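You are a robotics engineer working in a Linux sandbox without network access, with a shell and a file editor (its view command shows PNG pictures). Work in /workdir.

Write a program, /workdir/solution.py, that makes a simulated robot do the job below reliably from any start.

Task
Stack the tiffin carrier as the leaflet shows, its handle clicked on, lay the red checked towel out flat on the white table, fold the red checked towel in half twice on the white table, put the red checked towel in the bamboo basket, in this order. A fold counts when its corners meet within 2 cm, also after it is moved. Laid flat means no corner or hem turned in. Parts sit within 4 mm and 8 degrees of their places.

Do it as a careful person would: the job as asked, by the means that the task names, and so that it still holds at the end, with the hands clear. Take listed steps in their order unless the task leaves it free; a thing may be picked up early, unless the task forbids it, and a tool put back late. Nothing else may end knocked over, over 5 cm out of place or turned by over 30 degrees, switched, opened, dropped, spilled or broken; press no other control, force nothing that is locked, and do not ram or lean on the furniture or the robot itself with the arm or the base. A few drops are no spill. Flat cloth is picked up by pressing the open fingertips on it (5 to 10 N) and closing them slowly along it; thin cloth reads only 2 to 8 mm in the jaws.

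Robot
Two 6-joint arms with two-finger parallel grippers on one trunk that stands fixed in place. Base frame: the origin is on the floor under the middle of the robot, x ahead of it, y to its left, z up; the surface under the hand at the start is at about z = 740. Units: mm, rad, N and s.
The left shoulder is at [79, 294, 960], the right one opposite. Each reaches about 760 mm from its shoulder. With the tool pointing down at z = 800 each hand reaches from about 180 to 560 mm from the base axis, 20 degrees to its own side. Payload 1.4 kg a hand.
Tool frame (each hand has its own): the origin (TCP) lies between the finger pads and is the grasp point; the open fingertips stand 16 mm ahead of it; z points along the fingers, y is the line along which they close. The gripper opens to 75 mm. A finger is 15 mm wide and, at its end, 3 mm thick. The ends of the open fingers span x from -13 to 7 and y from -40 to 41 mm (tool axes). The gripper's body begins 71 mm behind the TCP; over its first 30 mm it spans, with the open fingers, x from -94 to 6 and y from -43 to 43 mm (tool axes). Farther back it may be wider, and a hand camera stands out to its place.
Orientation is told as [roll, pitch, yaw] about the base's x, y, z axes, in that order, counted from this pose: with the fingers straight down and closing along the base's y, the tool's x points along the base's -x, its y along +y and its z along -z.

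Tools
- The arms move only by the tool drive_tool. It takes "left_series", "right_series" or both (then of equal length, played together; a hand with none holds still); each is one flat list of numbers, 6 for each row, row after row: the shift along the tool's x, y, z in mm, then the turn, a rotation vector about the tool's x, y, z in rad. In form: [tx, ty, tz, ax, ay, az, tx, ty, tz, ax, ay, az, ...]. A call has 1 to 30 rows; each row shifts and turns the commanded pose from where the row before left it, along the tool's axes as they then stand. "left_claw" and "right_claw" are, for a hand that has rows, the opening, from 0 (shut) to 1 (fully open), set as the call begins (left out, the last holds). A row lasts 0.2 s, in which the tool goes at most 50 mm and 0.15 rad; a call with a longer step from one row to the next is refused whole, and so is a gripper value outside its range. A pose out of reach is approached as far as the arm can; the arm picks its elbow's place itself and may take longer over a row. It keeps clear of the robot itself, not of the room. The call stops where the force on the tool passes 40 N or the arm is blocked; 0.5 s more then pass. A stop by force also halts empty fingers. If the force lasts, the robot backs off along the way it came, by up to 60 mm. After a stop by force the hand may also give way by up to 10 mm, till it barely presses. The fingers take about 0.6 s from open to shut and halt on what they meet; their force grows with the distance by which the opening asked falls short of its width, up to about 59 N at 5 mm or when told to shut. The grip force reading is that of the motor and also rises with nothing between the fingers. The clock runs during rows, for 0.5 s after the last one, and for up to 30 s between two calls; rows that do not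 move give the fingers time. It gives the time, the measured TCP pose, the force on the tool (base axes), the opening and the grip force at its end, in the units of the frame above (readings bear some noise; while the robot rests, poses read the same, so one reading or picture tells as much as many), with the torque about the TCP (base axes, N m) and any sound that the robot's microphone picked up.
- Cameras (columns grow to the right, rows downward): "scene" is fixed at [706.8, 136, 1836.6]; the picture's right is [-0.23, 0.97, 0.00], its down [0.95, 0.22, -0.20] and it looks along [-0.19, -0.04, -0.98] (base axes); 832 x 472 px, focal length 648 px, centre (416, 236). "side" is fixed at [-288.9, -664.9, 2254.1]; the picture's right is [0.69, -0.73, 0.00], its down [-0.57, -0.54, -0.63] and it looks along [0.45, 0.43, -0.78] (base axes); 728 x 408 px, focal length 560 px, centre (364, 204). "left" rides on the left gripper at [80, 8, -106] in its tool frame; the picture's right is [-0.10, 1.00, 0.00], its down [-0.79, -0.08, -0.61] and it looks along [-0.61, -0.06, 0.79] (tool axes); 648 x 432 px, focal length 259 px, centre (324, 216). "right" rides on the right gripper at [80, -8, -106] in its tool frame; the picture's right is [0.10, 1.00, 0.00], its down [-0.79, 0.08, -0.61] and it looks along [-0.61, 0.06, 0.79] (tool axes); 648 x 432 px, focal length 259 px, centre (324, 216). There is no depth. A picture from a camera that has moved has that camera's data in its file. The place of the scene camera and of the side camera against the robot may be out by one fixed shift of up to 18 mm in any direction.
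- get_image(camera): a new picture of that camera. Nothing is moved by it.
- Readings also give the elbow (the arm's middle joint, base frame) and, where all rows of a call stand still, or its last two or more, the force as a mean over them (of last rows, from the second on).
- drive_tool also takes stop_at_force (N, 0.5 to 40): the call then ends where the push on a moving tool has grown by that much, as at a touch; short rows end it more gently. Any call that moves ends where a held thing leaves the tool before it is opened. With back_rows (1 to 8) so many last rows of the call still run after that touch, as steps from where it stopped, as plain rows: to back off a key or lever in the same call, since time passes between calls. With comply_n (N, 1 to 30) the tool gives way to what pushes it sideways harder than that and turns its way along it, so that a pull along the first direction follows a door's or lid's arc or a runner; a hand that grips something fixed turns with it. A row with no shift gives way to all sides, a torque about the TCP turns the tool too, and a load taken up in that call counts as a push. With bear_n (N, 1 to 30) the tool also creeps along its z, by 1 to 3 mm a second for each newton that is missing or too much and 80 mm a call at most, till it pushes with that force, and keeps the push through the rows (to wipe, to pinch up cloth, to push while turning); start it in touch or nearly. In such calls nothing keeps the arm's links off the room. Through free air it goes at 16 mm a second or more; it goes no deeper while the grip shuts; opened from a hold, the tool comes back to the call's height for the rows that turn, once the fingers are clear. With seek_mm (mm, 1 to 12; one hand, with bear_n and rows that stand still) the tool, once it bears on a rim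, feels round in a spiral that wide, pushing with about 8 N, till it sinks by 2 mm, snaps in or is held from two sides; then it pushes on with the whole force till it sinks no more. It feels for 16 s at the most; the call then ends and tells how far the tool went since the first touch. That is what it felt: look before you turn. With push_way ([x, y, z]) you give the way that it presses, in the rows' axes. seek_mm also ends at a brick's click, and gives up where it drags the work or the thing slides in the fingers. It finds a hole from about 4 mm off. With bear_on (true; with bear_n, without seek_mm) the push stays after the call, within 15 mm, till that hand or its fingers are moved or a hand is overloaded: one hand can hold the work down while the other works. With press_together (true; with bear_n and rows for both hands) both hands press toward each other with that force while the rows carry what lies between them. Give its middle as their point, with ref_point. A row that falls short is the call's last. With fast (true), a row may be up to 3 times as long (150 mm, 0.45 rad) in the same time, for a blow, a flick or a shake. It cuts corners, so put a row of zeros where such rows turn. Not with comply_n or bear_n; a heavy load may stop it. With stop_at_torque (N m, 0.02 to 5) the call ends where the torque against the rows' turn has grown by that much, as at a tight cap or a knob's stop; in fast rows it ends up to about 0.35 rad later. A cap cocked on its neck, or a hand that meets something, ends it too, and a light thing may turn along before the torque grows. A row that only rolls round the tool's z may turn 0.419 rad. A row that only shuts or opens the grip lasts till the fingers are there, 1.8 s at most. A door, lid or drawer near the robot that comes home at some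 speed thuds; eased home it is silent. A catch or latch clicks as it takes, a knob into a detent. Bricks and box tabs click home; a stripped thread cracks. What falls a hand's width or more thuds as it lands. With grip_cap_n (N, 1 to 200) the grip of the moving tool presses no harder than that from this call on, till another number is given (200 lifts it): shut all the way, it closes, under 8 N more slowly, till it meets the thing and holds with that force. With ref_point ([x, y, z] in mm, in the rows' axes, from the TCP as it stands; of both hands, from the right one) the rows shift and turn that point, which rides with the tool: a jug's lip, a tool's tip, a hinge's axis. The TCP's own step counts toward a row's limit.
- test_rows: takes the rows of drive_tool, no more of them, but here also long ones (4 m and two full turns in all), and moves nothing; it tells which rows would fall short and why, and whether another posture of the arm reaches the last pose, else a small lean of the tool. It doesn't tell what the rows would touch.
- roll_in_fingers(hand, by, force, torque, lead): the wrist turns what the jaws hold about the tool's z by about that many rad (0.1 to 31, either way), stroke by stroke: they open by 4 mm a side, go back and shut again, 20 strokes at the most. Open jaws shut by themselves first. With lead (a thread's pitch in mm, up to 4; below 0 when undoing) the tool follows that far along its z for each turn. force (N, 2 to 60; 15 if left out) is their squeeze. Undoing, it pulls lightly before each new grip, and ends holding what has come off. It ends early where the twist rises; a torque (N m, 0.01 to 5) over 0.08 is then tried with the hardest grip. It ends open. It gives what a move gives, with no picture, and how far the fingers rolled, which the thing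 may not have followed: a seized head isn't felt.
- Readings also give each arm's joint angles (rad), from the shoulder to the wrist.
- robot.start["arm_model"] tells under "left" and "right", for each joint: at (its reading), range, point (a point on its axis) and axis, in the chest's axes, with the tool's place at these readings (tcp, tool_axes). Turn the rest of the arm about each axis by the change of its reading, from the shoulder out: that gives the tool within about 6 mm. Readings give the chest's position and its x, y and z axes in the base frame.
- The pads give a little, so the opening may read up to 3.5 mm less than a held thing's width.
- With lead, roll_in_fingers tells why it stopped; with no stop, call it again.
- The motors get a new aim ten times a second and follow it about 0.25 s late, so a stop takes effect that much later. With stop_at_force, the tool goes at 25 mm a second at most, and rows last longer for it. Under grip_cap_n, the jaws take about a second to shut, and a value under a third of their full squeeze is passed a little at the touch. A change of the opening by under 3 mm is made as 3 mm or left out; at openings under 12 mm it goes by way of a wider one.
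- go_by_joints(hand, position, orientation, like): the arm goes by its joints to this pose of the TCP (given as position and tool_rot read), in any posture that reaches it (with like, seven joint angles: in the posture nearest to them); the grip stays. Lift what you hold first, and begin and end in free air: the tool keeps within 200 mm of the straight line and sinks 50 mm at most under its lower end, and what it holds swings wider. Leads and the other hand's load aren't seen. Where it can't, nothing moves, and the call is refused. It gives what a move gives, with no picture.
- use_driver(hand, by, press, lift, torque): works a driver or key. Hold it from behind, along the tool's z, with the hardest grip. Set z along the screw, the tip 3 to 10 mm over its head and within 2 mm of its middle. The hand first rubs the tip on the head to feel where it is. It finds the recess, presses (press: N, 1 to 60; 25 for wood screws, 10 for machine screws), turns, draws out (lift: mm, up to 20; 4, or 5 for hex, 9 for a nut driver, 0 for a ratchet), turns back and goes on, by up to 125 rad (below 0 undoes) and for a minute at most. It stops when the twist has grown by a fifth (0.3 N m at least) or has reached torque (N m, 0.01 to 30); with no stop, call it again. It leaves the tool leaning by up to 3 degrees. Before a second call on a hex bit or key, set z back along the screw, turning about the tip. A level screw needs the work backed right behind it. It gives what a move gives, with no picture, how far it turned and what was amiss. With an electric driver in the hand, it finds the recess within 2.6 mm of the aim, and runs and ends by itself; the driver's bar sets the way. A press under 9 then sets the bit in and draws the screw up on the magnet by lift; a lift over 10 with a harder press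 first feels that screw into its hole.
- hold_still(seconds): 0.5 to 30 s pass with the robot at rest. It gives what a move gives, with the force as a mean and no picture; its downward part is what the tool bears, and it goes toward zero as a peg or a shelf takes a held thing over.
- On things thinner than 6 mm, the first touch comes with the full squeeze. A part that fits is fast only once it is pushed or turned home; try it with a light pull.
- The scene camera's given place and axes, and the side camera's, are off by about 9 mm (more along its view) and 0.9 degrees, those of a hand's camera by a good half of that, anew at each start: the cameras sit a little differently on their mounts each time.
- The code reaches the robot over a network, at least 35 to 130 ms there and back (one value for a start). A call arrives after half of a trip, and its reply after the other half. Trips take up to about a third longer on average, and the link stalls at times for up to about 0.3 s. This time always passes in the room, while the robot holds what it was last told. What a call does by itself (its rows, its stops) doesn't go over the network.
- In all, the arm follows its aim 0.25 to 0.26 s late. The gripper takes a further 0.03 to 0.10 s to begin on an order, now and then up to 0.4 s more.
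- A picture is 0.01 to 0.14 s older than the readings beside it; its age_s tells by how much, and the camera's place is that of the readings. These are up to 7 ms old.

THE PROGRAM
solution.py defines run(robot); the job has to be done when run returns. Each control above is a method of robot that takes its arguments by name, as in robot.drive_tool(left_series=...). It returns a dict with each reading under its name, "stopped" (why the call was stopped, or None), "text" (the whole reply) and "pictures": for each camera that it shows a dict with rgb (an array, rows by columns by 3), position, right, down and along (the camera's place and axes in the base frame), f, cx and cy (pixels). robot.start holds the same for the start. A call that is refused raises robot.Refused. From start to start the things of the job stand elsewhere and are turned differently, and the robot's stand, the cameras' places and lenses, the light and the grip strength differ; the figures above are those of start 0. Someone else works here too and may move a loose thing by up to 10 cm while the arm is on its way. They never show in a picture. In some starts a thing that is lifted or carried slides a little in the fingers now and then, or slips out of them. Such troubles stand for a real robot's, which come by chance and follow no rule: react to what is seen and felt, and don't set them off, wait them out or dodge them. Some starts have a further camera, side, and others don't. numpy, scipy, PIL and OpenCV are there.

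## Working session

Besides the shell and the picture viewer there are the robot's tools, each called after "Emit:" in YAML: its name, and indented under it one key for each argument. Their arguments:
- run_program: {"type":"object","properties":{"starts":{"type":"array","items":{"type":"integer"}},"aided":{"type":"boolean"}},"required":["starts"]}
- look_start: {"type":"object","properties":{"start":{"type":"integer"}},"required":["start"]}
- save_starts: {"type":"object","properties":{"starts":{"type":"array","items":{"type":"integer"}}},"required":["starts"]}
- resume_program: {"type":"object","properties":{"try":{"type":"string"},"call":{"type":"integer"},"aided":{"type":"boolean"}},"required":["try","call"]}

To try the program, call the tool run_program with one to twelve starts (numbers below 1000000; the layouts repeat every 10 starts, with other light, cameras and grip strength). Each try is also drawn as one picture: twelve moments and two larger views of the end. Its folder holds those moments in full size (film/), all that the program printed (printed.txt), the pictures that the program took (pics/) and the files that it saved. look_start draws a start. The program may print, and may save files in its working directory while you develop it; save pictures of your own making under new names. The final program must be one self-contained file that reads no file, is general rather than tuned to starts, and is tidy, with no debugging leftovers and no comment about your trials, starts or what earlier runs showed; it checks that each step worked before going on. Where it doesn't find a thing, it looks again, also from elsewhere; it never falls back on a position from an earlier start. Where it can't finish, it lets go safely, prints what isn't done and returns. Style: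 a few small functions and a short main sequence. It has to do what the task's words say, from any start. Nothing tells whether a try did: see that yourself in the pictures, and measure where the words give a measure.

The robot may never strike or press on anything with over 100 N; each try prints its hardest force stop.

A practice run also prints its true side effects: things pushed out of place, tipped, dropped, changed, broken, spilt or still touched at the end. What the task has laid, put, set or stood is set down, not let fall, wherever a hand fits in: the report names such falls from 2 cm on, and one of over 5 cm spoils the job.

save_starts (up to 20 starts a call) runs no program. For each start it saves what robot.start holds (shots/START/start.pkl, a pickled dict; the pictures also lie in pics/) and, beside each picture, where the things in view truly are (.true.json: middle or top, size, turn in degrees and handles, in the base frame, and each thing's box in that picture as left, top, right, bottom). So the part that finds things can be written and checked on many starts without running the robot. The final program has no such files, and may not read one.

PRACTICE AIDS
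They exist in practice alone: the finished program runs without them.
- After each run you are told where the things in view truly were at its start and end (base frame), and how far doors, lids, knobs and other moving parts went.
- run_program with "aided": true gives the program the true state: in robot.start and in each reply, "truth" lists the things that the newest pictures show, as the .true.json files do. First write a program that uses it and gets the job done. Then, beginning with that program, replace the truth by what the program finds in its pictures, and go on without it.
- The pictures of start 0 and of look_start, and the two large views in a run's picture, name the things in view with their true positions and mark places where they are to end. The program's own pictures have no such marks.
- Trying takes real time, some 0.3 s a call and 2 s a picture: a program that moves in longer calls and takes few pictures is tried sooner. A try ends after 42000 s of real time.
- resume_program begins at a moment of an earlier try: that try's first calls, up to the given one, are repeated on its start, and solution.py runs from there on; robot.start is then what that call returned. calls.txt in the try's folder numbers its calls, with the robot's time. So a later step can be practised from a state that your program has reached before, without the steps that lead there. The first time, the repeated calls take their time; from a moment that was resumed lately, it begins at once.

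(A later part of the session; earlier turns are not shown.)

Emit:
run_program:
  starts: [73,75,78,79,80,81,82,83,84,85,86,87]
  aided: true

```text
start 73: the program ran to its end; ended at 1043 s after 726 calls; force stops 0; side effects: none; picture: runs/064_start73/film.png
truly, at the start (base frame, mm): tiffin frame middle [406.0, 300.0, 831.0], turned -87.0 degrees; rice tier middle [465.0, -51.0, 766.0], turned -87.0 degrees; rendang tier middle [434.0, 122.0, 766.0], turned 172.0 degrees; green bean tier middle [560.0, 300.0, 766.0], turned -90.0 degrees; tiffin lid middle [612.0, -50.0, 753.0], turned -156.0 degrees; tiffin handle middle [560.0, 119.0, 749.0], turned -102.0 degrees; red checked towel middle [473.0, -262.0, 759.0], its own corners [[576.0, -227.0, 747.0], [503.0, -283.0, 741.0], [353.0, -304.0, 741.0], [509.0, -190.0, 752.0]], 23% lying open; white table top [737.0, 290.0, 740.0], turned -90.0 degrees; towel basket top [479.0, 548.0, 744.0], turned -77.0 degrees
truly, at the end (base frame, mm): tiffin frame middle [406.0, 300.0, 831.0], turned -87.0 degrees; rice tier middle [406.0, 299.0, 770.0], turned 92.0 degrees; rendang tier middle [405.0, 299.0, 816.0], turned -88.0 degrees; green bean tier middle [405.0, 300.0, 862.0], turned 93.0 degrees; tiffin lid middle [406.0, 301.0, 895.0], turned -149.0 degrees; tiffin handle middle [406.0, 300.0, 923.0], turned -87.0 degrees; red checked towel middle [540.0, -41.0, 743.0], its own corners [[358.0, 92.0, 752.0], [409.0, -224.0, 744.0], [673.0, -182.0, 750.0], [617.0, 66.0, 777.0]], 86% lying open; white table top [737.0, 290.0, 740.0], turned -90.0 degrees; towel basket top [479.0, 548.0, 744.0], turned -77.0 degrees; bamboo basket middle [479.0, 548.0, 757.0], turned -77.0 degrees
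^^^^^^^^^^^^^^^^
  File "solution.py", line 2041, in hem_ends
    if _loops[0] > 8: raise RuntimeError('loop budget')
                      ^^^^^^^^^^^^^^^^^^^^^^^^^^^^^^^^^
RuntimeError: loop budget

start 75: the program ran to its end; ended at 958 s after 686 calls; force stops 0; side effects: none; picture: runs/064_start75/film.png
truly, at the start (base frame, mm): tiffin frame middle [416.0, 352.0, 831.0], turned -90.0 degrees; rice tier middle [466.0, 29.0, 766.0], turned 1.0 degrees; rendang tier middle [439.0, 195.0, 766.0], turned 175.0 degrees; green bean tier middle [569.0, 353.0, 766.0], turned -97.0 degrees; tiffin lid middle [642.0, 22.0, 753.0], turned 119.0 degrees; tiffin handle middle [580.0, 185.0, 749.0], turned -99.0 degrees; red checked towel middle [466.0, -245.0, 760.0], its own corners [[522.0, -164.0, 751.0], [500.0, -269.0, 741.0], [382.0, -347.0, 741.0], [472.0, -179.0, 741.0]], 20% lying open; white table top [737.0, 340.0, 740.0], turned -90.0 degrees; towel basket top [479.0, 593.0, 744.0], turned -92.0 degrees; bamboo basket middle [479.0, 593.0, 757.0], turned -92.0 degrees
truly, at the end (base frame, mm): tiffin frame middle [415.0, 352.0, 831.0], turned -91.0 degrees; rice tier middle [416.0, 353.0, 770.0], turned -91.0 degrees; rendang tier middle [416.0, 351.0, 816.0], turned -91.0 degrees; green bean tier middle [416.0, 351.0, 862.0], turned -91.0 degrees; tiffin lid middle [418.0, 352.0, 895.0], turned 115.0 degrees; tiffin handle middle [415.0, 352.0, 923.0], turned 89.0 degrees; red checked towel middle [480.0, 589.0, 749.0], its own corners [[373.0, 523.0, 746.0], [408.0, 525.0, 756.0], [420.0, 492.0, 747.0], [401.0, 521.0, 745.0]], 28% lying open; white table top [737.0, 340.0, 740.0], turned -90.0 degrees; towel basket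 top [479.0, 593.0, 744.0], turned -92.0 degrees; bamboo basket middle [479.0, 593.0, 757.0], turned -92.0 degrees

start 78: the program ran to its end; ended at 361 s after 206 calls; force stops 0; side effects: tiffin rice on the floor; picture: runs/064_start78/film.png
truly, at the start (base frame, mm): tiffin frame middle [420.0, 350.0, 831.0], turned -90.0 degrees; rice tier middle [401.0, 11.0, 766.0], turned 113.0 degrees; rendang tier middle [413.0, 201.0, 766.0], turned 175.0 degrees; green bean tier middle [589.0, 351.0, 766.0], turned -97.0 degrees; tiffin lid middle [613.0, -6.0, 753.0], turned 4.0 degrees; tiffin handle middle [576.0, 161.0, 749.0], turned -82.0 degrees; red checked towel middle [498.0, -240.0, 765.0], its own corners [[575.0, -178.0, 751.0], [527.0, -248.0, 741.0], [424.0, -337.0, 741.0], [532.0, -185.0, 766.0]], 18% lying open; white table top [737.0, 340.0, 740.0], turned -90.0 degrees; towel basket top [479.0, 602.0, 744.0], turned -76.0 degrees; bamboo basket middle [479.0, 602.0, 757.0], turned -76.0 degrees
truly, at the end (base frame, mm): tiffin frame middle [420.0, 350.0, 831.0], turned -90.0 degrees; rice tier middle [346.0, 235.0, 26.0], turned -149.0 degrees; rendang tier middle [413.0, 201.0, 766.0], turned 175.0 degrees; green bean tier middle [589.0, 351.0, 766.0], turned -97.0 degrees; tiffin lid middle [613.0, -6.0, 753.0], turned 4.0 degrees; tiffin handle middle [576.0, 161.0, 749.0], turned -82.0 degrees; red checked towel middle [498.0, -240.0, 765.0], its own corners [[575.0, -178.0, 751.0], [527.0, -248.0, 741.0], [424.0, -337.0, 741.0], [532.0, -185.0, 766.0]], 18% lying open; white table top [737.0, 340.0, 740.0], turned -90.0 degrees; towel basket top [479.0, 602.0, 744.0], turned -76.0 degrees; bamboo basket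 middle [479.0, 602.0, 757.0], turned -76.0 degrees
                           ~~~~~~~~~^^^^^^^^^^^^^
  File "solution.py", line 1308, in is_seated
    raise Trouble(f"the {part.name} is not in sight")
<run_path>.Trouble: the rice tier is not in sight

start 79: the program ran to its end; ended at 847 s after 639 calls; force stops 0; side effects: none; picture: runs/064_start79/film.png
truly, at the start (base frame, mm): tiffin frame middle [420.0, 250.0, 831.0], turned -90.0 degrees; rice tier middle [441.0, -83.0, 766.0], turned 21.0 degrees; rendang tier middle [404.0, 87.0, 766.0], turned 93.0 degrees; green bean tier middle [560.0, 250.0, 766.0], turned -90.0 degrees; tiffin lid middle [610.0, -94.0, 753.0], turned -95.0 degrees; tiffin handle middle [571.0, 71.0, 749.0], turned -92.0 degrees; red checked towel middle [569.0, -303.0, 762.0], its own corners [[670.0, -248.0, 750.0], [600.0, -325.0, 741.0], [478.0, -380.0, 741.0], [575.0, -252.0, 776.0]], 21% lying open; white table top [737.0, 240.0, 740.0], turned -90.0 degrees; towel basket top [465.0, 463.0, 744.0], turned -88.0 degrees; bamboo basket middle [465.0, 463.0, 757.0], turned -88.0 degrees
truly, at the end (base frame, mm): tiffin frame middle [419.0, 251.0, 831.0], turned -90.0 degrees; rice tier middle [419.0, 252.0, 770.0], turned -90.0 degrees; rendang tier middle [418.0, 252.0, 816.0], turned -90.0 degrees; green bean tier middle [419.0, 252.0, 862.0], turned -90.0 degrees; tiffin lid middle [421.0, 252.0, 895.0], turned -95.0 degrees; tiffin handle middle [419.0, 251.0, 923.0], turned -90.0 degrees; red checked towel middle [462.0, 465.0, 748.0], its own corners [[385.0, 383.0, 749.0], [391.0, 382.0, 745.0], [383.0, 382.0, 746.0], [383.0, 385.0, 748.0]], 26% lying open; white table top [737.0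, 240.0, 740.0], turned -90.0 degrees; towel basket top [465.0, 463.0, 744.0], turned -88.0 degrees; bamboo basket middle [465.0, 463.0, 757.0], turned -88.0 degrees

start 80: the program ran to its end; ended at 866 s after 630 calls; force stops 0; side effects: none; picture: runs/064_start80/film.png
truly, at the start (base frame, mm): tiffin frame middle [387.0, 261.0, 831.0], turned 100.0 degrees; rice tier middle [437.0, -59.0, 766.0], turned -166.0 degrees; rendang tier middle [420.0, 98.0, 766.0], turned 180.0 degrees; green bean tier middle [529.0, 249.0, 766.0], turned -93.0 degrees; tiffin lid middle [610.0, -94.0, 753.0], turned -92.0 degrees; tiffin handle middle [571.0, 60.0, 749.0], turned -96.0 degrees; red checked towel middle [499.0, -306.0, 760.0], its own corners [[603.0, -285.0, 746.0], [523.0, -346.0, 741.0], [386.0, -354.0, 741.0], [516.0, -252.0, 784.0]], 20% lying open; white table top [737.0, 240.0, 740.0], turned -90.0 degrees; towel basket top [535.0, 496.0, 744.0], turned -93.0 degrees; bamboo basket middle [535.0, 496.0, 757.0], turned -93.0 degrees
truly, at the end (base frame, mm): tiffin frame middle [387.0, 262.0, 831.0], turned 101.0 degrees; rice tier middle [387.0, 262.0, 770.0], turned 102.0 degrees; rendang tier middle [387.0, 261.0, 816.0], turned 100.0 degrees; green bean tier middle [388.0, 263.0, 862.0], turned -79.0 degrees; tiffin lid middle [390.0, 261.0, 895.0], turned -35.0 degrees; tiffin handle middle [387.0, 262.0, 923.0], turned 101.0 degrees; red checked towel middle [509.0, 487.0, 748.0], its own corners [[423.0, 408.0, 756.0], [490.0, 411.0, 763.0], [431.0, 407.0, 745.0], [422.0, 413.0, 751.0]], 26% lying open; white table top [737.0, 240.0, 740.0], turned -90.0 degrees; towel basket top [535.0, 496.0, 744.0], turned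 -93.0 degrees; bamboo basket middle [535.0, 496.0, 757.0], turned -93.0 degrees

start 81: the program ran to its end; ended at 843 s after 623 calls; force stops 0; side effects: none; picture: runs/064_start81/film.png
truly, at the start (base frame, mm): tiffin frame middle [420.0, 300.0, 831.0], turned -90.0 degrees; rice tier middle [429.0, -43.0, 766.0], turned -1.0 degrees; rendang tier middle [434.0, 124.0, 766.0], turned 140.0 degrees; green bean tier middle [560.0, 300.0, 766.0], turned -90.0 degrees; tiffin lid middle [602.0, -73.0, 753.0], turned -126.0 degrees; tiffin handle middle [563.0, 105.0, 749.0], turned -87.0 degrees; red checked towel middle [536.0, -263.0, 761.0], its own corners [[626.0, -210.0, 749.0], [569.0, -285.0, 741.0], [440.0, -346.0, 741.0], [552.0, -217.0, 772.0]], 20% lying open; white table top [737.0, 290.0, 740.0], turned -90.0 degrees; towel basket top [497.0, 543.0, 744.0], turned -96.0 degrees; bamboo basket middle [497.0, 543.0, 757.0], turned -96.0 degrees
truly, at the end (base frame, mm): tiffin frame middle [418.0, 300.0, 831.0], turned -91.0 degrees; rice tier middle [417.0, 301.0, 770.0], turned -92.0 degrees; rendang tier middle [417.0, 300.0, 816.0], turned -91.0 degrees; green bean tier middle [418.0, 300.0, 862.0], turned -91.0 degrees; tiffin lid middle [419.0, 302.0, 895.0], turned -119.0 degrees; tiffin handle middle [418.0, 300.0, 923.0], turned 89.0 degrees; red checked towel middle [488.0, 534.0, 749.0], its own corners [[423.0, 449.0, 758.0], [399.0, 493.0, 745.0], [398.0, 463.0, 745.0], [399.0, 459.0, 746.0]], 26% lying open; white table top [737.0, 290.0, 740.0], turned -90.0 degrees; towel basket top [497.0, 543.0, 744.0], turned -96.0 degrees; bamboo basket middle [497.0, 543.0, 757.0], turned -96.0 degrees

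start 82: the program ran to its end; ended at 598 s after 479 calls; force stops 0; side effects: none; picture: runs/064_start82/film.png
truly, at the start (base frame, mm): tiffin frame middle [428.0, 251.0, 831.0], turned -90.0 degrees; rice tier middle [435.0, -61.0, 766.0], turned -174.0 degrees; rendang tier middle [440.0, 104.0, 766.0], turned 178.0 degrees; green bean tier middle [560.0, 250.0, 766.0], turned -90.0 degrees; tiffin lid middle [587.0, -80.0, 753.0], turned -93.0 degrees; tiffin handle middle [580.0, 66.0, 749.0], turned -93.0 degrees; red checked towel middle [528.0, -257.0, 761.0], its own corners [[620.0, -216.0, 749.0], [563.0, -285.0, 741.0], [431.0, -335.0, 741.0], [567.0, -179.0, 741.0]], 20% lying open; white table top [737.0, 240.0, 740.0], turned -90.0 degrees; towel basket top [486.0, 472.0, 744.0], turned -81.0 degrees; bamboo basket middle [486.0, 472.0, 757.0], turned -81.0 degrees
truly, at the end (base frame, mm): tiffin frame middle [428.0, 251.0, 831.0], turned -90.0 degrees; rice tier middle [428.0, 250.0, 770.0], turned 90.0 degrees; rendang tier middle [429.0, 250.0, 816.0], turned -90.0 degrees; green bean tier middle [429.0, 251.0, 862.0], turned -90.0 degrees; tiffin lid middle [431.0, 252.0, 895.0], turned -75.0 degrees; tiffin handle middle [428.0, 251.0, 923.0], turned 90.0 degrees; red checked towel middle [529.0, -80.0, 745.0], its own corners [[362.0, -188.0, 741.0], [581.0, -247.0, 752.0], [572.0, -15.0, 776.0], [402.0, 1.0, 743.0]], 63% lying open; white table top [737.0, 240.0, 740.0], turned -90.0 degrees; towel basket top [486.0, 472.0, 744.0], turned -81.0 degrees; leaflet middle [804.0, 200.0, 873.0], turned -81.0 degrees
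ine 586, in play
    raise Trouble(self.readings["stopped"])
<run_path>.Trouble: stopped in row 6 (left hand): the arm was blocked (arm near the other arm); the commanded pose is now the measured one

start 83: the program ran to its end; ended at 1084 s after 777 calls; force stops 0; side effects: none; picture: runs/064_start83/film.png
truly, at the start (base frame, mm): tiffin frame middle [406.0, 300.0, 831.0], turned -87.0 degrees; rice tier middle [465.0, -51.0, 766.0], turned -87.0 degrees; rendang tier middle [434.0, 122.0, 766.0], turned 172.0 degrees; green bean tier middle [560.0, 300.0, 766.0], turned -90.0 degrees; tiffin lid middle [612.0, -50.0, 753.0], turned -156.0 degrees; tiffin handle middle [560.0, 119.0, 749.0], turned -102.0 degrees; red checked towel middle [473.0, -262.0, 759.0], its own corners [[576.0, -227.0, 747.0], [503.0, -283.0, 741.0], [353.0, -304.0, 741.0], [509.0, -190.0, 752.0]], 23% lying open; white table top [737.0, 290.0, 740.0], turned -90.0 degrees; towel basket top [479.0, 548.0, 744.0], turned -77.0 degrees; bamboo basket middle [479.0, 548.0, 757.0], turned -77.0 degrees
truly, at the end (base frame, mm): tiffin frame middle [405.0, 300.0, 831.0], turned -86.0 degrees; rice tier middle [404.0, 301.0, 770.0], turned 94.0 degrees; rendang tier middle [404.0, 300.0, 816.0], turned -86.0 degrees; green bean tier middle [404.0, 301.0, 862.0], turned 94.0 degrees; tiffin lid middle [404.0, 302.0, 895.0], turned -150.0 degrees; tiffin handle middle [405.0, 300.0, 923.0], turned -86.0 degrees; red checked towel middle [549.0, -23.0, 743.0], its own corners [[386.0, -176.0, 741.0], [617.0, -151.0, 748.0], [641.0, 75.0, 745.0], [403.0, 89.0, 745.0]], 76% lying open; white table top [737.0, 290.0, 740.0], turned -90.0 degrees; towel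 basket top [479.0, 548.0, 744.0], turned -77.0 degrees; bamboo basket middle [479.0, 548.0, 757.0], turned -77.0 degrees
^^^^^^^^^^^^^^^^
  File "solution.py", line 2041, in hem_ends
    if _loops[0] > 8: raise RuntimeError('loop budget')
                      ^^^^^^^^^^^^^^^^^^^^^^^^^^^^^^^^^
RuntimeError: loop budget

start 84: the program ran to its end; ended at 913 s after 626 calls; force stops 0; side effects: none; picture: runs/064_start84/film.png
truly, at the start (base frame, mm): tiffin frame middle [370.0, 300.0, 831.0], turned -90.0 degrees; rice tier middle [385.0, -10.0, 766.0], turned 180.0 degrees; rendang tier middle [397.0, 132.0, 766.0], turned 3.0 degrees; green bean tier middle [536.0, 322.0, 766.0], turned 177.0 degrees; tiffin lid middle [546.0, -29.0, 753.0], turned 178.0 degrees; tiffin handle middle [515.0, 167.0, 749.0], turned -86.0 degrees; red checked towel middle [442.0, -256.0, 762.0], its own corners [[532.0, -211.0, 754.0], [478.0, -286.0, 741.0], [331.0, -328.0, 741.0], [457.0, -193.0, 746.0]], 20% lying open; white table top [687.0, 290.0, 740.0], turned -90.0 degrees; towel basket top [441.0, 542.0, 744.0], turned -107.0 degrees; bamboo basket middle [441.0, 542.0, 757.0], turned -107.0 degrees
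truly, at the end (base frame, mm): tiffin frame middle [369.0, 300.0, 831.0], turned -91.0 degrees; rice tier middle [368.0, 301.0, 770.0], turned 89.0 degrees; rendang tier middle [368.0, 301.0, 816.0], turned 89.0 degrees; green bean tier middle [369.0, 299.0, 862.0], turned -91.0 degrees; tiffin lid middle [370.0, 301.0, 895.0], turned 146.0 degrees; tiffin handle middle [369.0, 300.0, 923.0], turned 89.0 degrees; red checked towel middle [476.0, -33.0, 744.0], its own corners [[565.0, -196.0, 760.0], [574.0, 89.0, 741.0], [336.0, 46.0, 742.0], [312.0, -177.0, 741.0]], 72% lying open; white table top [687.0, 290.0, 740.0], turned -90.0 degrees; towel basket top [441.0, 542.0, 744.0], turned -107.0 degrees
   self.settle(pose, within)
    ~~~~~~~~~~~^^^^^^^^^^^^^^
  File "solution.py", line 541, in settle
    raise Trouble(f"the {self.name} hand is blocked")
<run_path>.Trouble: the left hand is blocked

start 85: the program ran to its end; ended at 1045 s after 723 calls; force stops 0; side effects: none; picture: runs/064_start85/film.png
truly, at the start (base frame, mm): tiffin frame middle [416.0, 352.0, 831.0], turned -90.0 degrees; rice tier middle [466.0, 29.0, 766.0], turned 1.0 degrees; rendang tier middle [439.0, 195.0, 766.0], turned 175.0 degrees; green bean tier middle [569.0, 353.0, 766.0], turned -97.0 degrees; tiffin lid middle [642.0, 22.0, 753.0], turned 119.0 degrees; tiffin handle middle [580.0, 185.0, 749.0], turned -99.0 degrees; red checked towel middle [466.0, -245.0, 760.0], its own corners [[522.0, -164.0, 751.0], [500.0, -269.0, 741.0], [382.0, -347.0, 741.0], [472.0, -179.0, 741.0]], 20% lying open; white table top [737.0, 340.0, 740.0], turned -90.0 degrees; towel basket top [479.0, 593.0, 744.0], turned -92.0 degrees; bamboo basket middle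 [479.0, 593.0, 757.0], turned -92.0 degrees
truly, at the end (base frame, mm): tiffin frame middle [414.0, 351.0, 831.0], turned -90.0 degrees; rice tier middle [413.0, 352.0, 770.0], turned -90.0 degrees; rendang tier middle [413.0, 352.0, 816.0], turned -90.0 degrees; green bean tier middle [413.0, 351.0, 862.0], turned -90.0 degrees; tiffin lid middle [415.0, 350.0, 895.0], turned -23.0 degrees; tiffin handle middle [414.0, 351.0, 923.0], turned 90.0 degrees; red checked towel middle [542.0, -30.0, 742.0], its own corners [[615.0, -197.0, 742.0], [640.0, 120.0, 744.0], [389.0, 140.0, 745.0], [383.0, -193.0, 741.0]], 85% lying open; white table top [737.0, 340.0, 740.0], turned -90.0 degrees; towel basket top [479.0, 593.0, 744.0], turned -92.0 degrees; bamboo basket middle [479.0, 593.0, 757.0], turned -92.0 degrees
^^^^^^^^^^^^^^^^
  File "solution.py", line 2041, in hem_ends
    if _loops[0] > 8: raise RuntimeError('loop budget')
                      ^^^^^^^^^^^^^^^^^^^^^^^^^^^^^^^^^
RuntimeError: loop budget

start 86: the program ran to its end; ended at 835 s after 614 calls; force stops 0; side effects: none; picture: runs/064_start86/film.png
truly, at the start (base frame, mm): tiffin frame middle [326.0, 352.0, 831.0], turned -95.0 degrees; rice tier middle [339.0, 7.0, 766.0], turned -149.0 degrees; rendang tier middle [348.0, 190.0, 766.0], turned -176.0 degrees; green bean tier middle [486.0, 340.0, 766.0], turned 1.0 degrees; tiffin lid middle [500.0, 25.0, 753.0], turned -90.0 degrees; tiffin handle middle [475.0, 195.0, 749.0], turned -85.0 degrees; red checked towel middle [387.0, -244.0, 758.0], its own corners [[505.0, -234.0, 748.0], [433.0, -285.0, 741.0], [258.0, -280.0, 741.0], [367.0, -119.0, 741.0]], 27% lying open; white table top [637.0,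 340.0, 740.0], turned -90.0 degrees; towel basket top [391.0, 596.0, 744.0], turned -109.0 degrees; bamboo basket middle [391.0, 596.0, 757.0], turned -109.0 degrees
truly, at the end (base frame, mm): tiffin frame middle [326.0, 352.0, 831.0], turned -95.0 degrees; rice tier middle [327.0, 353.0, 770.0], turned -95.0 degrees; rendang tier middle [327.0, 353.0, 816.0], turned -95.0 degrees; green bean tier middle [326.0, 352.0, 862.0], turned 85.0 degrees; tiffin lid middle [327.0, 353.0, 895.0], turned -94.0 degrees; tiffin handle middle [326.0, 352.0, 923.0], turned 85.0 degrees; red checked towel middle [451.0, -79.0, 744.0], its own corners [[583.0, 79.0, 756.0], [268.0, 40.0, 746.0], [334.0, -223.0, 758.0], [552.0, -209.0, 742.0]], 75% lying open; white table top [637.0, 340.0, 740.0], turned -90.0 degrees; towel basket top [391.0, 596.0, 744.0], turned -109.0 degrees
   self.settle(pose, within)
    ~~~~~~~~~~~^^^^^^^^^^^^^^
  File "solution.py", line 541, in settle
    raise Trouble(f"the {self.name} hand is blocked")
<run_path>.Trouble: the left hand is blocked

start 87: the program ran to its end; ended at 970 s after 684 calls; force stops 0; side effects: none; picture: runs/064_start87/film.png
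truly, at the start (base frame, mm): tiffin frame middle [398.0, 264.0, 831.0], turned 178.0 degrees; rice tier middle [411.0, -41.0, 766.0], turned -170.0 degrees; rendang tier middle [420.0, 107.0, 766.0], turned -171.0 degrees; green bean tier middle [573.0, 303.0, 766.0], turned -81.0 degrees; tiffin lid middle [587.0, -45.0, 753.0], turned -84.0 degrees; tiffin handle middle [572.0, 103.0, 749.0], turned -108.0 degrees; red checked towel middle [567.0, -236.0, 762.0], its own corners [[655.0, -186.0, 747.0], [591.0, -258.0, 741.0], [456.0, -296.0, 741.0], [591.0, -181.0, 769.0]], 20% lying open; white table top [737.0, 290.0, 740.0], turned -90.0 degrees; towel basket top [452.0, 534.0, 744.0], turned -92.0 degrees; bamboo basket middle [452.0, 534.0, 757.0], turned -92.0 degrees
truly, at the end (base frame, mm): tiffin frame middle [398.0, 263.0, 831.0], turned 179.0 degrees; rice tier middle [399.0, 262.0, 770.0], turned 179.0 degrees; rendang tier middle [399.0, 262.0, 816.0], turned 179.0 degrees; green bean tier middle [398.0, 263.0, 862.0], turned -1.0 degrees; tiffin lid middle [398.0, 263.0, 895.0], turned -48.0 degrees; tiffin handle middle [398.0, 263.0, 923.0], turned 179.0 degrees; red checked towel middle [439.0, 526.0, 748.0], its own corners [[356.0, 447.0, 748.0], [358.0, 452.0, 756.0], [365.0, 441.0, 745.0], [357.0, 445.0, 746.0]], 27% lying open; white table top [737.0, 290.0, 740.0], turned -90.0 degrees; towel basket top [452.0, 534.0, 744.0], turned -92.0 degrees; bamboo basket middle [452.0, 534.0, 757.0], turned -92.0 degrees
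```

```bash
cd /workdir/dev; grep -v "TRUE\|^   \. " ../runs/064_start78/log.txt | cut -c1-200 | head -40; echo; grep -v "TRUE\|^   \. " ../runs/041_start58/log.txt | cut -c1-200 | head -24
```

```text
   look 4 right
   look 6 right
   look 8 right
   look 10 right
   look 12 right
   look 16 left
   look 18 left
   look 20 left
   look 22 left
   look 24 left
   look 26 left
   look 28 left
   cal left [0.0,0.5,-0.1,4.3,-1.0,-2.0] [4.9,-0.4,-6.7] [9.8,0.7,-2.8] 13.0s 1212222
   cal right [0.2,-0.1,0.1,-0.1,-0.1,-0.4] [1.2,0.9,2.9] [-9.8,-0.7,-5.7] 13.0s 11102
   cal left [0.1,0.5,-0.1,4.3,-1.1,-2.1] [4.9,-0.7,-6.7] [9.6,0.3,-2.7] 7.0s 1222222
   cal right [0.1,-0.1,0.1,-0.1,-0.1,-0.2] [1.1,0.8,3.2] [-9.6,-0.3,-5.4] 7.0s 21102
handle stances 1.07 0.17 0.06
survey <413.1 348.3 740.0 | y89.6 p0.0 r0.0> <391.6 8.9 740.0 | y-66.9 p0.0 r0.0> <405.1 199.0 740.0 | y-4.5 p0.0 r0.0> <581.7 348.3 740.0 | y82.3 p0.0 r0.0> <601.6 -9.3 740.0 | y39.4 p0.0 r0.0> <560.
STEP stack_carrier
take rice tier left <-18.0 -48.8 53.1 | y-14.9 p-8.6 r0.0> <391.6 8.9 740.0 | y-66.9 p0.0 r0.0> <413.1 348.3 744.0 | y89.6 p0.0 r0.0>
   look 30 left
seen <390.1 8.2 739.8 | y-66.9 p0.0 r0.0>
   look 36 left
held <-17.1 -48.8 53.7 | y-13.4 p-8.4 r-0.9>
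   !! 37 {'stopped': 'stopped in row 7 (left hand): the held thing left the tool; the commanded pose is now the measured one', 'heard': 'thud', 'stopped in row 7 (left hand)': 'the held thing left the
TROUBLE stopped in row 7 (left hand): the held thing left the tool; the commanded pose is now the measured one (stack_carrier put_on travel run drive play)
   !! 38 {'heard': 'thud'}
   look 44 right
   look 46 right
   look 48 right
   look 50 right
   look 52 right
   look 56 left
   look 58 left
   look 60 left
   look 62 left
   look 64 left
   look 66 left
   look 68 left
   cal left [0.1,0.5,-0.1,4.4,-1.0,-2.2] [5.0,-0.8,-6.9] [10.3,0.1,-2.7] 2.6s 122222211210121

   look 4 right
   look 6 right
   look 8 right
   look 10 right
   look 12 right
   look 16 left
   look 18 left
   look 20 left
   look 22 left
   look 24 left
   look 26 left
   look 28 left
   cal left [0.3,0.2,-0.3,4.7,-1.7,-2.0] [1.8,2.1,-9.6] [11.0,0.4,-6.6] 29.7s 3222233
   cal right [-0.0,-0.1,0.1,-0.6,-0.1,-0.6] [-2.0,2.1,3.8] [-11.0,-0.4,-3.9] 29.7s 21101
   cal left [0.3,0.2,-0.3,4.7,-1.7,-2.0] [1.8,2.1,-9.5] [11.2,0.2,-6.4] 9.8s 3222233
   cal right [-0.1,-0.1,0.1,-0.6,-0.2,-0.6] [-2.0,2.1,4.0] [-11.2,-0.2,-4.0] 9.8s 21102
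handle stances 1.44 0.25 0.09
survey <410.8 347.7 740.0 | y86.3 p0.0 r0.0> <392.7 8.5 740.0 | y-66.2 p0.0 r0.0> <405.9 198.2 740.0 | y-4.7 p0.0 r0.0> <582.2 347.2 740.0 | y81.9 p0.0 r0.0> <603.7 -9.6 740.0 | y35.9 p0.0 r0.0> <561.
STEP stack_carrier
take rice tier left <-18.0 -48.8 53.1 | y-14.9 p-8.6 r0.0> <392.7 8.5 740.0 | y-66.2 p0.0 r0.0> <410.8 347.7 744.0 | y86.3 p0.0 r0.0>
   look 32 left
seen <391.1 8.5 738.0 | y-66.2 p0.0 r0.0>
   look 39 left
held <-17.5 -48.3 55.2 | y-13.0 p-7.7 r-1.6>
```

```bash
cd /workdir; sed -n 40,390p src/60_tiffin.py
```

```text
    def rims(self, view):
        """The rims of the loose tiers in a view, as the calibration takes them."""
        view.tiers = find_tiers(view)
        return [((part.name, self.round), TABLE + RIM_HEIGHT, view.tiers[part.name]) for part in self.loose if part.name in view.tiers]

    @property
    def round(self):
        return len(self.fingertips)

    def free_places(self, part):
        places = apply(self.edge, grid(np.arange(100, 221, 30), np.arange(-60, 141, 40), 0).reshape(-1, 3))[:, :2]
        room = norm(places[:, None] - self.obstacles(part)[:, :2], axis=-1).min(1)
        order = (norm(places - [420, 80], axis=1) - 2 * np.minimum(room, 170)).argsort()
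        return places[order][room[order] > 80][:3]


# Postures to look from: x, y, lean, spin and roll.
LOOKOUTS = {"right": ((400, -190, 0, 0, 0), (400, -110, 0, 1.0, -0.3), (430, -90, 0, -1.2, 0.3),
                      (300, -130, 0, 0.5, 0.3), (480, -120, 0.35, 0.2, 0)),
            "left": ((360, 300, 0, 0, 0), (420, 330, 0, -1.2, 0.3), (400, 120, 0, -0.6, 0), (500, 130, 0.4, 0, 0),
                     (410, 160, 0, 1.7, -0.35), (300, 130, 0, 0.4, -0.3), (420, 140, 0, 0.4, 0.2))}


def look_around(arm):
    views = []
    for x, y, lean, spin, roll in LOOKOUTS[arm.name]:
        arm.run(arm.sweep(arm.pose, arm.easy((x, y, TABLE + 225 + 35 * arm.side), spin, roll, lean)), claw=75)
        views.append(arm.look())
    return views


def locate_frame(scene, views):
    """Where the frame stands now. Once a tier is in it, it is known by that tier."""
    if not scene.mounted and scene.frame is not None and scene.loose[0].pose is not None and in_frame(scene, scene.loose[0].pose):
        return frame_near(views, 0, scene.loose[0].pose, np.pi / 2)[0]
    frame, score = find_frame(views, scene.stacked, scene.loose, scene.edge)
    unmoved = scene.mounted and in_frame(scene, frame) and frame_near(views, scene.stacked, scene.frame, 0.02, 0)[1] > 0.8 * score
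    return scene.frame if unmoved else frame


def survey(scene):
    """Look over the table from several postures, calibrate both arms by it and find the carrier's parts."""
    left, right = scene.rig.arms
    park(left)
    rise(right, 180)
    from_right = look_around(right)
    park(right)
    from_left = look_around(left)
    scene.fingertips += [(views[-1].bare(), fingertip_pixels(views)) for views in (from_right, from_left)]
    views = from_right + from_left
    for _ in range(2):
        sightings = [(view, scene.rims(view)) for view in views]
        calibrate(scene.rig.arms, scene.sightings + sightings, scene.fingertips[:2])
    scene.sightings += [(view.bare(), rims) for view, rims in sightings]
    for part in scene.loose:
        part.pose = part.find(views)
    scene.edge = find_table_edge(views)
    scene.frame = locate_frame(scene, from_left)
    for part in scene.mounted:
        part.pose = raised(scene.frame, part.seat)
    if scene.mounted and scene.loose and scene.loose[0].pose is not None:
        scene.loose.insert(0, scene.mounted.pop())      # the top part is to be checked again
    note('survey', scene.frame, *[part.pose for part in scene.loose])


def park(arm):
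    rise(arm, 240)
    arm.run(arm.sweep(arm.pose, arm.easy((280, 400 * arm.side, TABLE + 260))))


# ---------------------------------------------------------------- taking and setting down parts

Plan = collections.namedtuple("Plan", "arm start grip goal")


def plan_move(scene, arm, part, grips, goals, approach):
    """The best way to take a part and bring it to one of the goals, or None.

    `approach` gives the tool's poses from its arrival near a goal to the goal itself.
    """
    def comfort(poses):
        leeway = min(map(arm.leeway, poses))
        gap = min(arm.clearance(pose, obstacles) for pose in poses) if leeway > 0.04 else 0
        return min(leeway, 0.25) + min(gap, 18) / 60 + min(arm.leeway(poses[-1]), 0.6) / 10 if gap > 7 else -np.inf

    obstacles, options = scene.obstacles(part), []
    for grip in grips:
        starts = [(comfort(from_above(start, grip.pose)), start) for start in part.stances()]
        ends = [(comfort(approach(goal, grip.pose)), goal) for goal in goals]
        starts, ends = (sorted(found, key=lambda item: -item[0])[:2] for found in (starts, ends))
        options += [(min(a, b) + max(a, b) / 10 - grip.cost, start, grip, goal)
                    for (a, start), (b, goal) in itertools.product(starts, ends) if min(a, b) > 0]
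    for _, start, grip, goal in sorted(options, key=lambda option: -option[0])[:8]:
        if in_frame(scene, start) or route(arm, from_above(start, grip.pose)[0], approach(goal, grip.pose)[0],
                                           obstacles, apply(inv(grip.pose), part.body)):
            return Plan(arm, start, grip, goal)
    return None


def from_above(pose, hold):
    return [raised(pose, 60) @ hold, pose @ hold]


def in_frame(scene, pose):
    return norm((pose - scene.frame)[:2, 3]) < 25


def check_hold(arm):
    """Look how the part sits in the hand. Gives the view, with the part blanked out."""
    part, view = arm.held, arm.look()
    pose = part.in_hand(view, view.tool @ inv(arm.hold)) if arm.opening > 0.8 else None
    if pose is None:
        raise Trouble(f"the {part.name} is not in the hand as it should be")
    arm.hold = inv(pose) @ view.tool
    note('held', arm.hold)
    view.blank(apply(pose, part.body))
    return view


def take(scene, part, plan):
    arm, start, grip, _ = plan
    note('take', part.name, arm.name, grip.pose, start, plan.goal)
    travel(arm, raised(start, 60) @ grip.pose, scene.obstacles(), claw=grip.width + 20, within=3)
    view = arm.look()
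    seen = part.confirm([view], start, 0 if isinstance(part, Handle) else 4)
    note('seen', seen)
    if seen is None or norm((seen - start)[:3, 3]) > 14:
        raise Trouble(f"the {part.name} is not where it was")
    scene.sightings.append((view.bare(), scene.rims(view)))
    part.pose = start = seen
    arm.move(raised(start, 22) @ grip.pose, pace=15, within=2.5)
    arm.move(start @ grip.pose, pace=10, within=1.5)
    arm.grip(0)
    arm.held, arm.hold = part, grip.pose @ step_pose(step_between(start @ grip.pose, arm.pose) * [1, 0, 1, 0, 1, 0])
    if not max(0.8, grip.width - 5) < arm.opening < grip.width + 4:
        raise Trouble(f"the fingers did not close on the {part.name} properly")
    arm.move(raised(start, 60) @ grip.pose, pace=15, within=4)
    check_hold(arm)


def release(arm, way_out=30 * UP):
    arm.grip(min(arm.opening + 10, 75))
    arm.held = None
    arm.move(shift(way_out) @ arm.pose, pace=12, within=3)


def set_down(arm, pose, way_out=30 * UP):
    arm.move(raised(pose, 8) @ arm.hold, pace=15, within=2)
    arm.move(raised(pose, -6) @ arm.hold, pace=4)
    release(arm, way_out)


def find_again(scene, arm, part, pose):
    """Look at a part that has just been set down."""
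    rise(arm, 110)
    views = []
    for spin in np.array([0.9, 0, -0.9]) * np.sign(arm.angles[5]):
        arm.run(arm.sweep(arm.pose, arm.easy(np.r_[pose[:2, 3], TABLE + 130], spin, least=0.1)))
        views.append(arm.look())
    part.pose = part.find(views)
    note('found again', part.pose)
    if part.pose is None:
        raise Trouble(f"the {part.name} is not where it was set down")


def bring_closer(scene, part):
    """Move a part, with either hand, to where the left hand can take it in comfort."""
    left = scene.rig.left
    centred = shift(-part.pose[:2, 3], -TABLE) @ part.pose
    yaw = bearing(-part.pose[:2, 2] if part.pose[2, 2] < 0.7 else part.pose[:2, 0])
    goals = [standing(place, bearing(place - left.base[:2]) - yaw + extra) @ centred @ inv(part.pose) @ stance
             for place in scene.free_places(part) for extra in (-1, 0, 1) for stance in part.stances()]
    for arm in scene.rig.arms:
        plan = plan_move(scene, arm, part, part.grips(), goals, from_above)
        if plan:
            if arm is not left:
                park(left)
            take(scene, part, plan)
            travel(arm, raised(plan.goal, 60) @ arm.hold, scene.obstacles(part))
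            set_down(arm, plan.goal)
            find_again(scene, arm, part, plan.goal)
            if arm is not left:
                park(arm)
            return
    raise Trouble(f"the {part.name} is out of reach")


def stand_up(scene, handle):
    """Tip the lying handle onto its sockets; it rocks the last few degrees by itself."""
    arm = scene.rig.left
    tipped = shift(0, -7, 0) @ turn("x", 0.05) @ shift(0, 7, SOCKET_REACH)
    goals = [standing(place, yaw) @ tipped for place in scene.free_places(handle) for yaw in np.arange(24) * np.pi / 12]
    plan = plan_move(scene, arm, handle, handle.socket_grips(), goals, from_above)
    if not plan:
        return bring_closer(scene, handle)
    take(scene, handle, plan)
    travel(arm, raised(plan.goal, 60) @ arm.hold, scene.obstacles(handle))
    check_hold(arm)
    set_down(arm, plan.goal, 28 * plan.goal[:3, 1] + 10 * UP)
    return find_again(scene, arm, handle, plan.goal)


# ---------------------------------------------------------------- building up the carrier

# Offsets to try when a part's first guide catches on its rod: along the line of the rods, across it, and turned.
NUDGES = ((0, 0, 0), (-2.5, 0, 0), (-1.5, 2, 0.02), (-1.5, -2, -0.02), (2, 0, 0), (0, 3, 0), (0, -3, 0), (-2, 3, 0.05), (-2, -3, -0.05))


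def over_frame(arm, seat, hold, part):
    """The tool's poses beside the frame, where the camera sees it, above the rods, and on the way down."""
    over = raised(seat, ROD_HEIGHT + 16 - part.seat - part.body[:, 2].min()) @ hold
    aside = (seat - over)[:2, 3] if isinstance(part, Tier) else over[:2, 1] * np.sign(over[0, 1] - over[1, 1])
    beside = shift(115 * unit(aside), 0) @ over
    return [arm.eased(beside), arm.eased(over), raised(over, -10 - 30 * isinstance(part, Tier)), raised(seat, 25) @ hold, seat @ hold]


def check_frame(scene, view):
    """Make sure that the frame has not been moved."""
    if scene.mounted:
        top = scene.mounted[-1]
        seen = top.confirm([view], top.pose)
        note('frame', top.pose, seen)
        there = seen is not None and norm((seen - top.pose)[:3, 3]) < (12 if isinstance(view.arm.held, Lid) else 6)
    else:
        _, score = best_pose(lambda poses: frame_score([view], poses, 0), scene.frame, (4, 4, 0, 0, 0, 0), count=7)
        _, best = find_frame([view], 0, scene.loose, scene.edge)
        note('frame', score, best)
        there = score > max(0.7 * best, 0.16)
    if not there:
        raise Trouble("the frame is not where it was")


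def lift_off_rods(arm):
    rise(arm, ROD_HEIGHT + 10 + arm.hold[2, 3] - arm.held.body[:, 2].min())


def thread(arm, part, seat):
    """Lower a part until both of its guides are on the rods. Gives the seat as it proved to be."""
    entry, caught, hold = ROD_HEIGHT - part.guides[0, 2] - part.seat, 0, arm.hold
    for x, y, yaw in NUDGES:
        aim = seat @ shift(x * caught, y, 0) @ turn("z", yaw * caught)
        check_hold(arm)
        arm.move(arm.eased(raised(aim, entry + 6) @ arm.hold), pace=20, within=0.7)
        arm.move(raised(aim, entry - 18) @ arm.hold, pace=4)
        check_hold(arm)
        depths = TABLE + ROD_HEIGHT - apply(arm.pose @ inv(arm.hold), part.guides)[:, 2]
        note('depths', depths)
        if depths.min() > 5:
            return aim
        caught = caught or np.sign(depths[1] - depths[0])
        arm.move(raised(arm.pose, 24), pace=8)
        if norm(step_between(hold, arm.hold)[3:]) > 0.3:
            break
    raise Trouble(f"the {part.name} does not go onto the rods")


def lower_onto_seat(arm, part, seat):
    for x, y in ((0, 0), (0, 0), (2, 0), (-2, 0), (0, 2), (0, -2)):
        aim = seat @ shift(x, y, 0)
        arm.move(raised(aim, 14) @ arm.hold, pace=10, within=2)
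        arm.move(raised(aim, 5) @ arm.hold, pace=4, within=1)
        arm.move(raised(aim, -6) @ arm.hold, pace=4)
        if isinstance(part, Tier):
            check_hold(arm)
        heights = (apply(inv(seat) @ arm.pose @ inv(arm.hold), part.body) - part.body)[:, 2]
        note('seat', inv(seat) @ arm.pose @ inv(arm.hold))
        if heights.mean() < 2.2 and heights.max() < 5:
            return


def click_on(arm, seat):
    for force in (6, 14, 22, 30):
        arm.press(force)
        if "snap" in arm.rig.heard or (arm.pose @ inv(arm.hold) - seat)[2, 3] < -5:
            break
    arm.press(1)
    if "snap" not in arm.rig.heard:
        raise Trouble("the handle has not clicked on")


def plan_mount(scene, part):
    arm = scene.rig.left
    seats = [raised(scene.frame, part.seat) @ turn("z", yaw) for yaw in part.yaws]
    return plan_move(scene, arm, part, part.grips(), seats, lambda seat, hold: over_frame(arm, seat, hold, part))


def put_on(scene, part):
    arm = scene.rig.left
    for _ in range(3):
        if isinstance(part, Handle) and not part.upright:
            stand_up(scene, part)
    plan = plan_mount(scene, part)
    if not plan:
        bring_closer(scene, part)
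        plan = plan_mount(scene, part)
    if not plan:
        raise Trouble(f"there is no way to put the {part.name} on")
    take(scene, part, plan)
    seat = plan.goal
    if in_frame(scene, plan.start):
        lift_off_rods(arm)
    else:
        travel(arm, over_frame(arm, seat, arm.hold, part)[0], scene.obstacles(part))
        check_frame(scene, check_hold(arm))
        arm.move(over_frame(arm, seat, arm.hold, part)[1], pace=25, within=3)
    if not isinstance(part, Lid):
        seat = thread(arm, part, seat)
    if isinstance(part, Handle):
        click_on(arm, seat)
    else:
        lower_onto_seat(arm, part, seat)
    release(arm)
    part.pose = seat


def is_seated(scene, part):
    """Look at the carrier from three sides: is the part in its place, and where is the frame now?"""
    arm, views = scene.rig.left, []
    seat = raised(scene.frame, part.seat)
    away = bearing(seat[:3, 3] - arm.base)
    across = np.clip(wrapped(bearing(seat[:2, 1]) - away, np.pi), -0.9, 0.9)
    rise(arm, 240)
    for spin in across + np.array([0.9, 0, -0.9]) * np.sign(arm.angles[5] - across):
        point = apply(standing(seat[:2, 3], away + spin), [-15, 0, 250])
        arm.run(arm.sweep(arm.pose, arm.easy(point, spin)), claw=75)
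        views.append(arm.look())
    part.pose = part.fit(views, seat, seat, np.array([6, 6, 6, 0.1, 0.1, 0.1]))
    if part.pose is None:
        raise Trouble(f"the {part.name} is not in sight")
    count = scene.stacked + isinstance(part, Tier)
    if isinstance(part, Tier):
        scene.frame, _ = frame_near(views, count, standing(part.pose[:2, 3], bearing(seat[:2, 0])), 0.35)
    else:
        scene.frame, _ = frame_near(views, count, scene.frame, 0.14, 6)
    error = inv(raised(scene.frame, part.seat)) @ part.pose
    note('inspect', scene.frame, error)
    if isinstance(part, Handle):
        return "snap" in scene.rig.heard and norm(error[:3, 3]) < 7
    return norm(error[:2, 3]) < 3.5 and abs(apply(error, part.body) - part.body)[:, 2].max() < 3.5


def stack_carrier(scene):
    """Put the parts on in their order, each one again if it does not sit well."""
    while scene.loose:
        part = scene.loose[0]
        for _ in range(4):
            if (part.pose is None or in_frame(scene, part.pose)) and is_seated(scene, part):
                break
            put_on(scene, part)
        else:
```

```bash
cd /workdir/dev; awk '/^take rice/{p=1} p{print; if(++n>26) exit}' ../runs/064_start78/log.txt | cut -c1-230; echo;  awk '/^held/{p=1} p{print; if(++n>7) exit}' ../runs/041_start58/log.txt | cut -c1-230; grep -c "left the tool" ../runs/*/log.txt | grep -v ":0" | tr '\n' ' '; sed -n '/class Tier/,/class Lid/p' ../src/50_parts.py
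```

```text
take rice tier left <-18.0 -48.8 53.1 | y-14.9 p-8.6 r0.0> <391.6 8.9 740.0 | y-66.9 p0.0 r0.0> <413.1 348.3 744.0 | y89.6 p0.0 r0.0>
   . 29 l t54 n12 <338.8 7.9 836.9 | y-81.8 p-8.6 r0.2> F [2.4,-1.9,-0.2] op 22.80
   look 30 left
seen <390.1 8.2 739.8 | y-66.9 p0.0 r0.0>
   . 31 l t56 n3 <338.0 8.6 798.6 | y-81.6 p-8.6 r0.0> F [-2.1,3.6,-0.4] op 22.80
   . 32 l t57 n3 <337.7 8.1 776.8 | y-81.9 p-8.6 r-0.2> F [-1.8,0.7,0.2] op 22.80
   . 33 l t58 n3 <337.2 7.9 776.1 | y-81.8 p-8.6 r-0.1> F [0.6,0.7,1.3] op 2.70
      TRUE rice tier ([400,9,766],112,1)
   . 34 l t60 n5 <330.2 12.1 822.9 | y-81.6 p-7.0 r-1.8> F [3.0,-2.3,-3.0] op 2.70
      TRUE rice tier ([393,14,810],112,2)
   . 35 l t61 n1 <335.7 6.7 836.3 | y-81.9 p-8.4 r-0.7> F [-2.8,3.3,-3.3] op 2.70
      TRUE rice tier ([399,9,826],112,0)
      TRUE rice tier ([400,9,826],112,0)
   look 36 left
held <-17.1 -48.8 53.7 | y-13.4 p-8.4 r-0.9>
   . 37 l t63 n23 <332.3 109.3 884.3 | y-34.8 p-10.8 r-0.7> F [-2.5,0.7,-0.5] op 0.00
   !! 37 {'stopped': 'stopped in row 7 (left hand): the held thing left the tool; the commanded pose is now the measured one', 'heard': 'thud', 'stopped in row 7 (left hand)': 'the held thing left the tool; the commanded pose is n
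      TRUE rice tier ([212,62,153],143,104)
TROUBLE stopped in row 7 (left hand): the held thing left the tool; the commanded pose is now the measured one (stack_carrier put_on travel run drive play)
   . 38 l t64 n3 <332.1 109.4 884.7 | y-34.7 p-10.7 r-0.7> F [-0.7,0.5,0.1] op 9.90
   !! 38 {'heard': 'thud'}
      TRUE rice tier ([346,235,26],-146,0)
   . 39 l t65 n1 <332.9 109.8 885.1 | y-34.7 p-10.8 r-0.5> F [0.8,0.1,0.0] op 9.90
      TRUE rice tier ([346,235,26],-149,0)
   . 40 l t67 n4 <331.8 110.3 962.0 | y-34.7 p-10.3 r-0.5> F [-0.8,0.7,-1.5] op 9.90
   . 41 l t68 n1 <331.7 110.3 982.3 | y-34.7 p-10.5 r-0.5> F [-2.7,2.0,-2.4] op 9.90
   . 42 l t70 n8 <277.7 398.4 984.4 | y23.5 p-0.2 r-0.3> F [2.8,1.7,2.1] op 9.90

held <-17.5 -48.3 55.2 | y-13.0 p-7.7 r-1.6>
   . 40 l t69 n24 <359.1 369.1 972.0 | y73.6 p-7.1 r-4.0> F [-2.0,-0.5,-4.5] op 2.50
      TRUE rice tier ([317,394,958],-94,2)
   look 41 left
held <-17.0 -48.0 54.8 | y-12.8 p-8.4 r-1.8>
frame 0.44 0.47
   . 42 l t72 n5 <456.9 325.1 978.8 | y73.5 p-8.3 r-1.6> F [-3.5,-0.3,-4.9] op 2.50
      TRUE rice tier ([415,349,967],-94,0)
../runs/008_start8/log.txt:1 ../runs/010_start17/log.txt:2 ../runs/011_start24/log.txt:2 ../runs/011_start27/log.txt:2 ../runs/020_start29/log.txt:2 ../runs/021_start29/log.txt:1 ../runs/039_start40/log.txt:2 ../runs/039_start42/log.txt:2 ../runs/039_start49/log.txt:2 ../runs/039_start54/log.txt:4 ../runs/041_start50/log.txt:2 ../runs/041_start51/log.txt:3 ../runs/041_start58/log.txt:1 ../runs/041_start72/log.txt:3 ../runs/041_start74/log.txt:2 ../runs/042_start68/log.txt:2 ../runs/042_start71/log.txt:2 ../runs/064_start78/log.txt:2 ../runs/064_start84/log.txt:8 ../runs/064_start87/log.txt:2 class Tier(Part):
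    """A bowl with two forked lugs along its x. It is held by its wall."""

    weight = 3.5
    slide = np.array([8, 0.7, 8, 0.02, 0.3, 0.06])      # how it may shift and turn between the fingers
    guides = np.array([[ROD_OFFSET, 0, LUG_HEIGHT - 2], [-ROD_OFFSET, 0, LUG_HEIGHT - 2]])
    body = np.vstack([circle(16) * 52, circle(6) * 25, circle(16) * 56 + 52 * UP, guides * [1.12, 1, 1]])

    def trace(self, view, pose, slack):
        return trace_rim(view, pose @ shift(0, 0, RIM_HEIGHT), slack)

    def misfit(self, view, pixels, pose):
        return rim_misfit(view, pixels, apply(pose, RIM_HEIGHT * UP), pose[:3, 2])

    @staticmethod
    def turned_to_lugs(views, pose, span, trust=0.0):
        if pose is None:
            return None
        yaws = np.arange(-span, span, 0.004)
        poses = np.array([pose @ turn("z", yaw) for yaw in yaws])
        scores = gaussian_filter1d(sum(outline_score(view, poses, LUGS) for view in views), 2)
        return poses[(scores * (1 + trust * np.exp(-(yaws / 0.06) ** 2))).argmax()]

    def find(self, views):
        rims = [(view, view.tiers or find_tiers(view)) for view in views]
        seen = [(view, rim_centre(view, tiers[self.name], TABLE + RIM_HEIGHT)) for view, tiers in rims if self.name in tiers]
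        if not seen:
            return None
        views, centres = zip(*largest_group(seen, 4))
        return self.turned_to_lugs(views, standing(np.median(centres, 0)), np.pi / 2)

    def in_hand(self, view, guess):
        rim, radii = inv(view.tool) @ guess @ shift(0, 0, RIM_HEIGHT), np.array([RIM_RADIUS + RIM_BEAD])
        starts = [view.tool @ turn("y", pitch) for pitch in (0, -0.3, 0.3)]
        tool, _ = max((best_pose(lambda tools: rim_edge(view, tools @ rim, radii, 36).mean((-1, -2)), start, (6, 0, 8, 0, 0.16, 0.08), 3)
                       for start in starts), key=lambda found: found[1])
        pose = self.fit([view], guess, view.tool, self.slide, tool @ inv(view.tool) @ guess)
        return self.turned_to_lugs([view], pose, 0.35, trust=0.5)

    def grips(self):
        return [Grip(turn("z", side * slant) @ shift(11 * lean - 9, 51.8 * side, RIM_HEIGHT - 13) @ turn("y", -lean) @ DOWN @ shift(-TIP),
                     3, 0.2 * abs(lean - 0.15) + 0.1 * slant)
                for side in (1, -1) for slant in (0.17, 0.26, 0.45, 0.7, 0.95, 1.15) for lean in (0, 0.08, 0.15, 0.22, 0.3, 0.45, 0.6)]


def largest_group(found, spread):
    """Of (item, place) pairs, those that most others agree with."""
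    places = np.array([place for _, place in found])
    near = norm(places[:, None] - places, axis=-1) < spread
    return list(itertools.compress(found, near[near.sum(1).argmax()]))


class ColouredPart(Part):
    """A part that is found by a convex patch of colour, which the points `patch` span."""

    def misfit(self, view, pixels, pose):
        hull = view.pixels(apply(pose, self.patch))
        hull = hull[cv2.convexHull(hull.astype(np.float32), returnPoints=False).ravel()]
        normals = unit(np.roll(hull, -1, 0) - hull) @ [[0, -1], [1, 0]]
        return (pixels @ normals.T - (hull * normals).sum(1)).max(1) + 0.45

    def trace(self, view, pose, slack):
        pixels = np.vstack(view.blobs(self.colour) + [np.zeros((0, 2))])
        return pixels[abs(self.misfit(view, pixels, pose)) < slack ** 2 * 90 / norm(view.eye - pose[:3, 3])]

    def in_hand(self, view, guess):
        return guess if len(self.trace(view, guess, 6.0)) >= 30 else None

    def candidates(self, view):
        """Poses on the table at which a patch of this colour has the right shape."""
        for pixels in view.blobs(self.colour):
            places = view.on_level(pixels, TABLE + 12)[:, :2]
            centre, size, angle = cv2.minAreaRect(places.astype(np.float32))
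            if 65 < max(size) < 125 and 230 < centre[0] < 760 and abs(centre[1] - 100) < 400:
                for guess in self.rests(centre, np.radians(angle + 90 * (size[0] > size[1])))[:2]:
                    pose = self.confirm([view], guess)
                    if pose is not None and np.percentile(abs(self.misfit(view, pixels, pose)), 80) < 2.5:
                        yield pose
                        break

    def find(self, views):
        seen = [((view, pose), pose[:2, 3]) for view in views for pose in self.candidates(view)]
        if not seen:
            return None
        views, poses = zip(*[item for item, _ in largest_group(seen, 20)])
        return self.confirm(views, poses[-1])


class Lid(ColouredPart):
```

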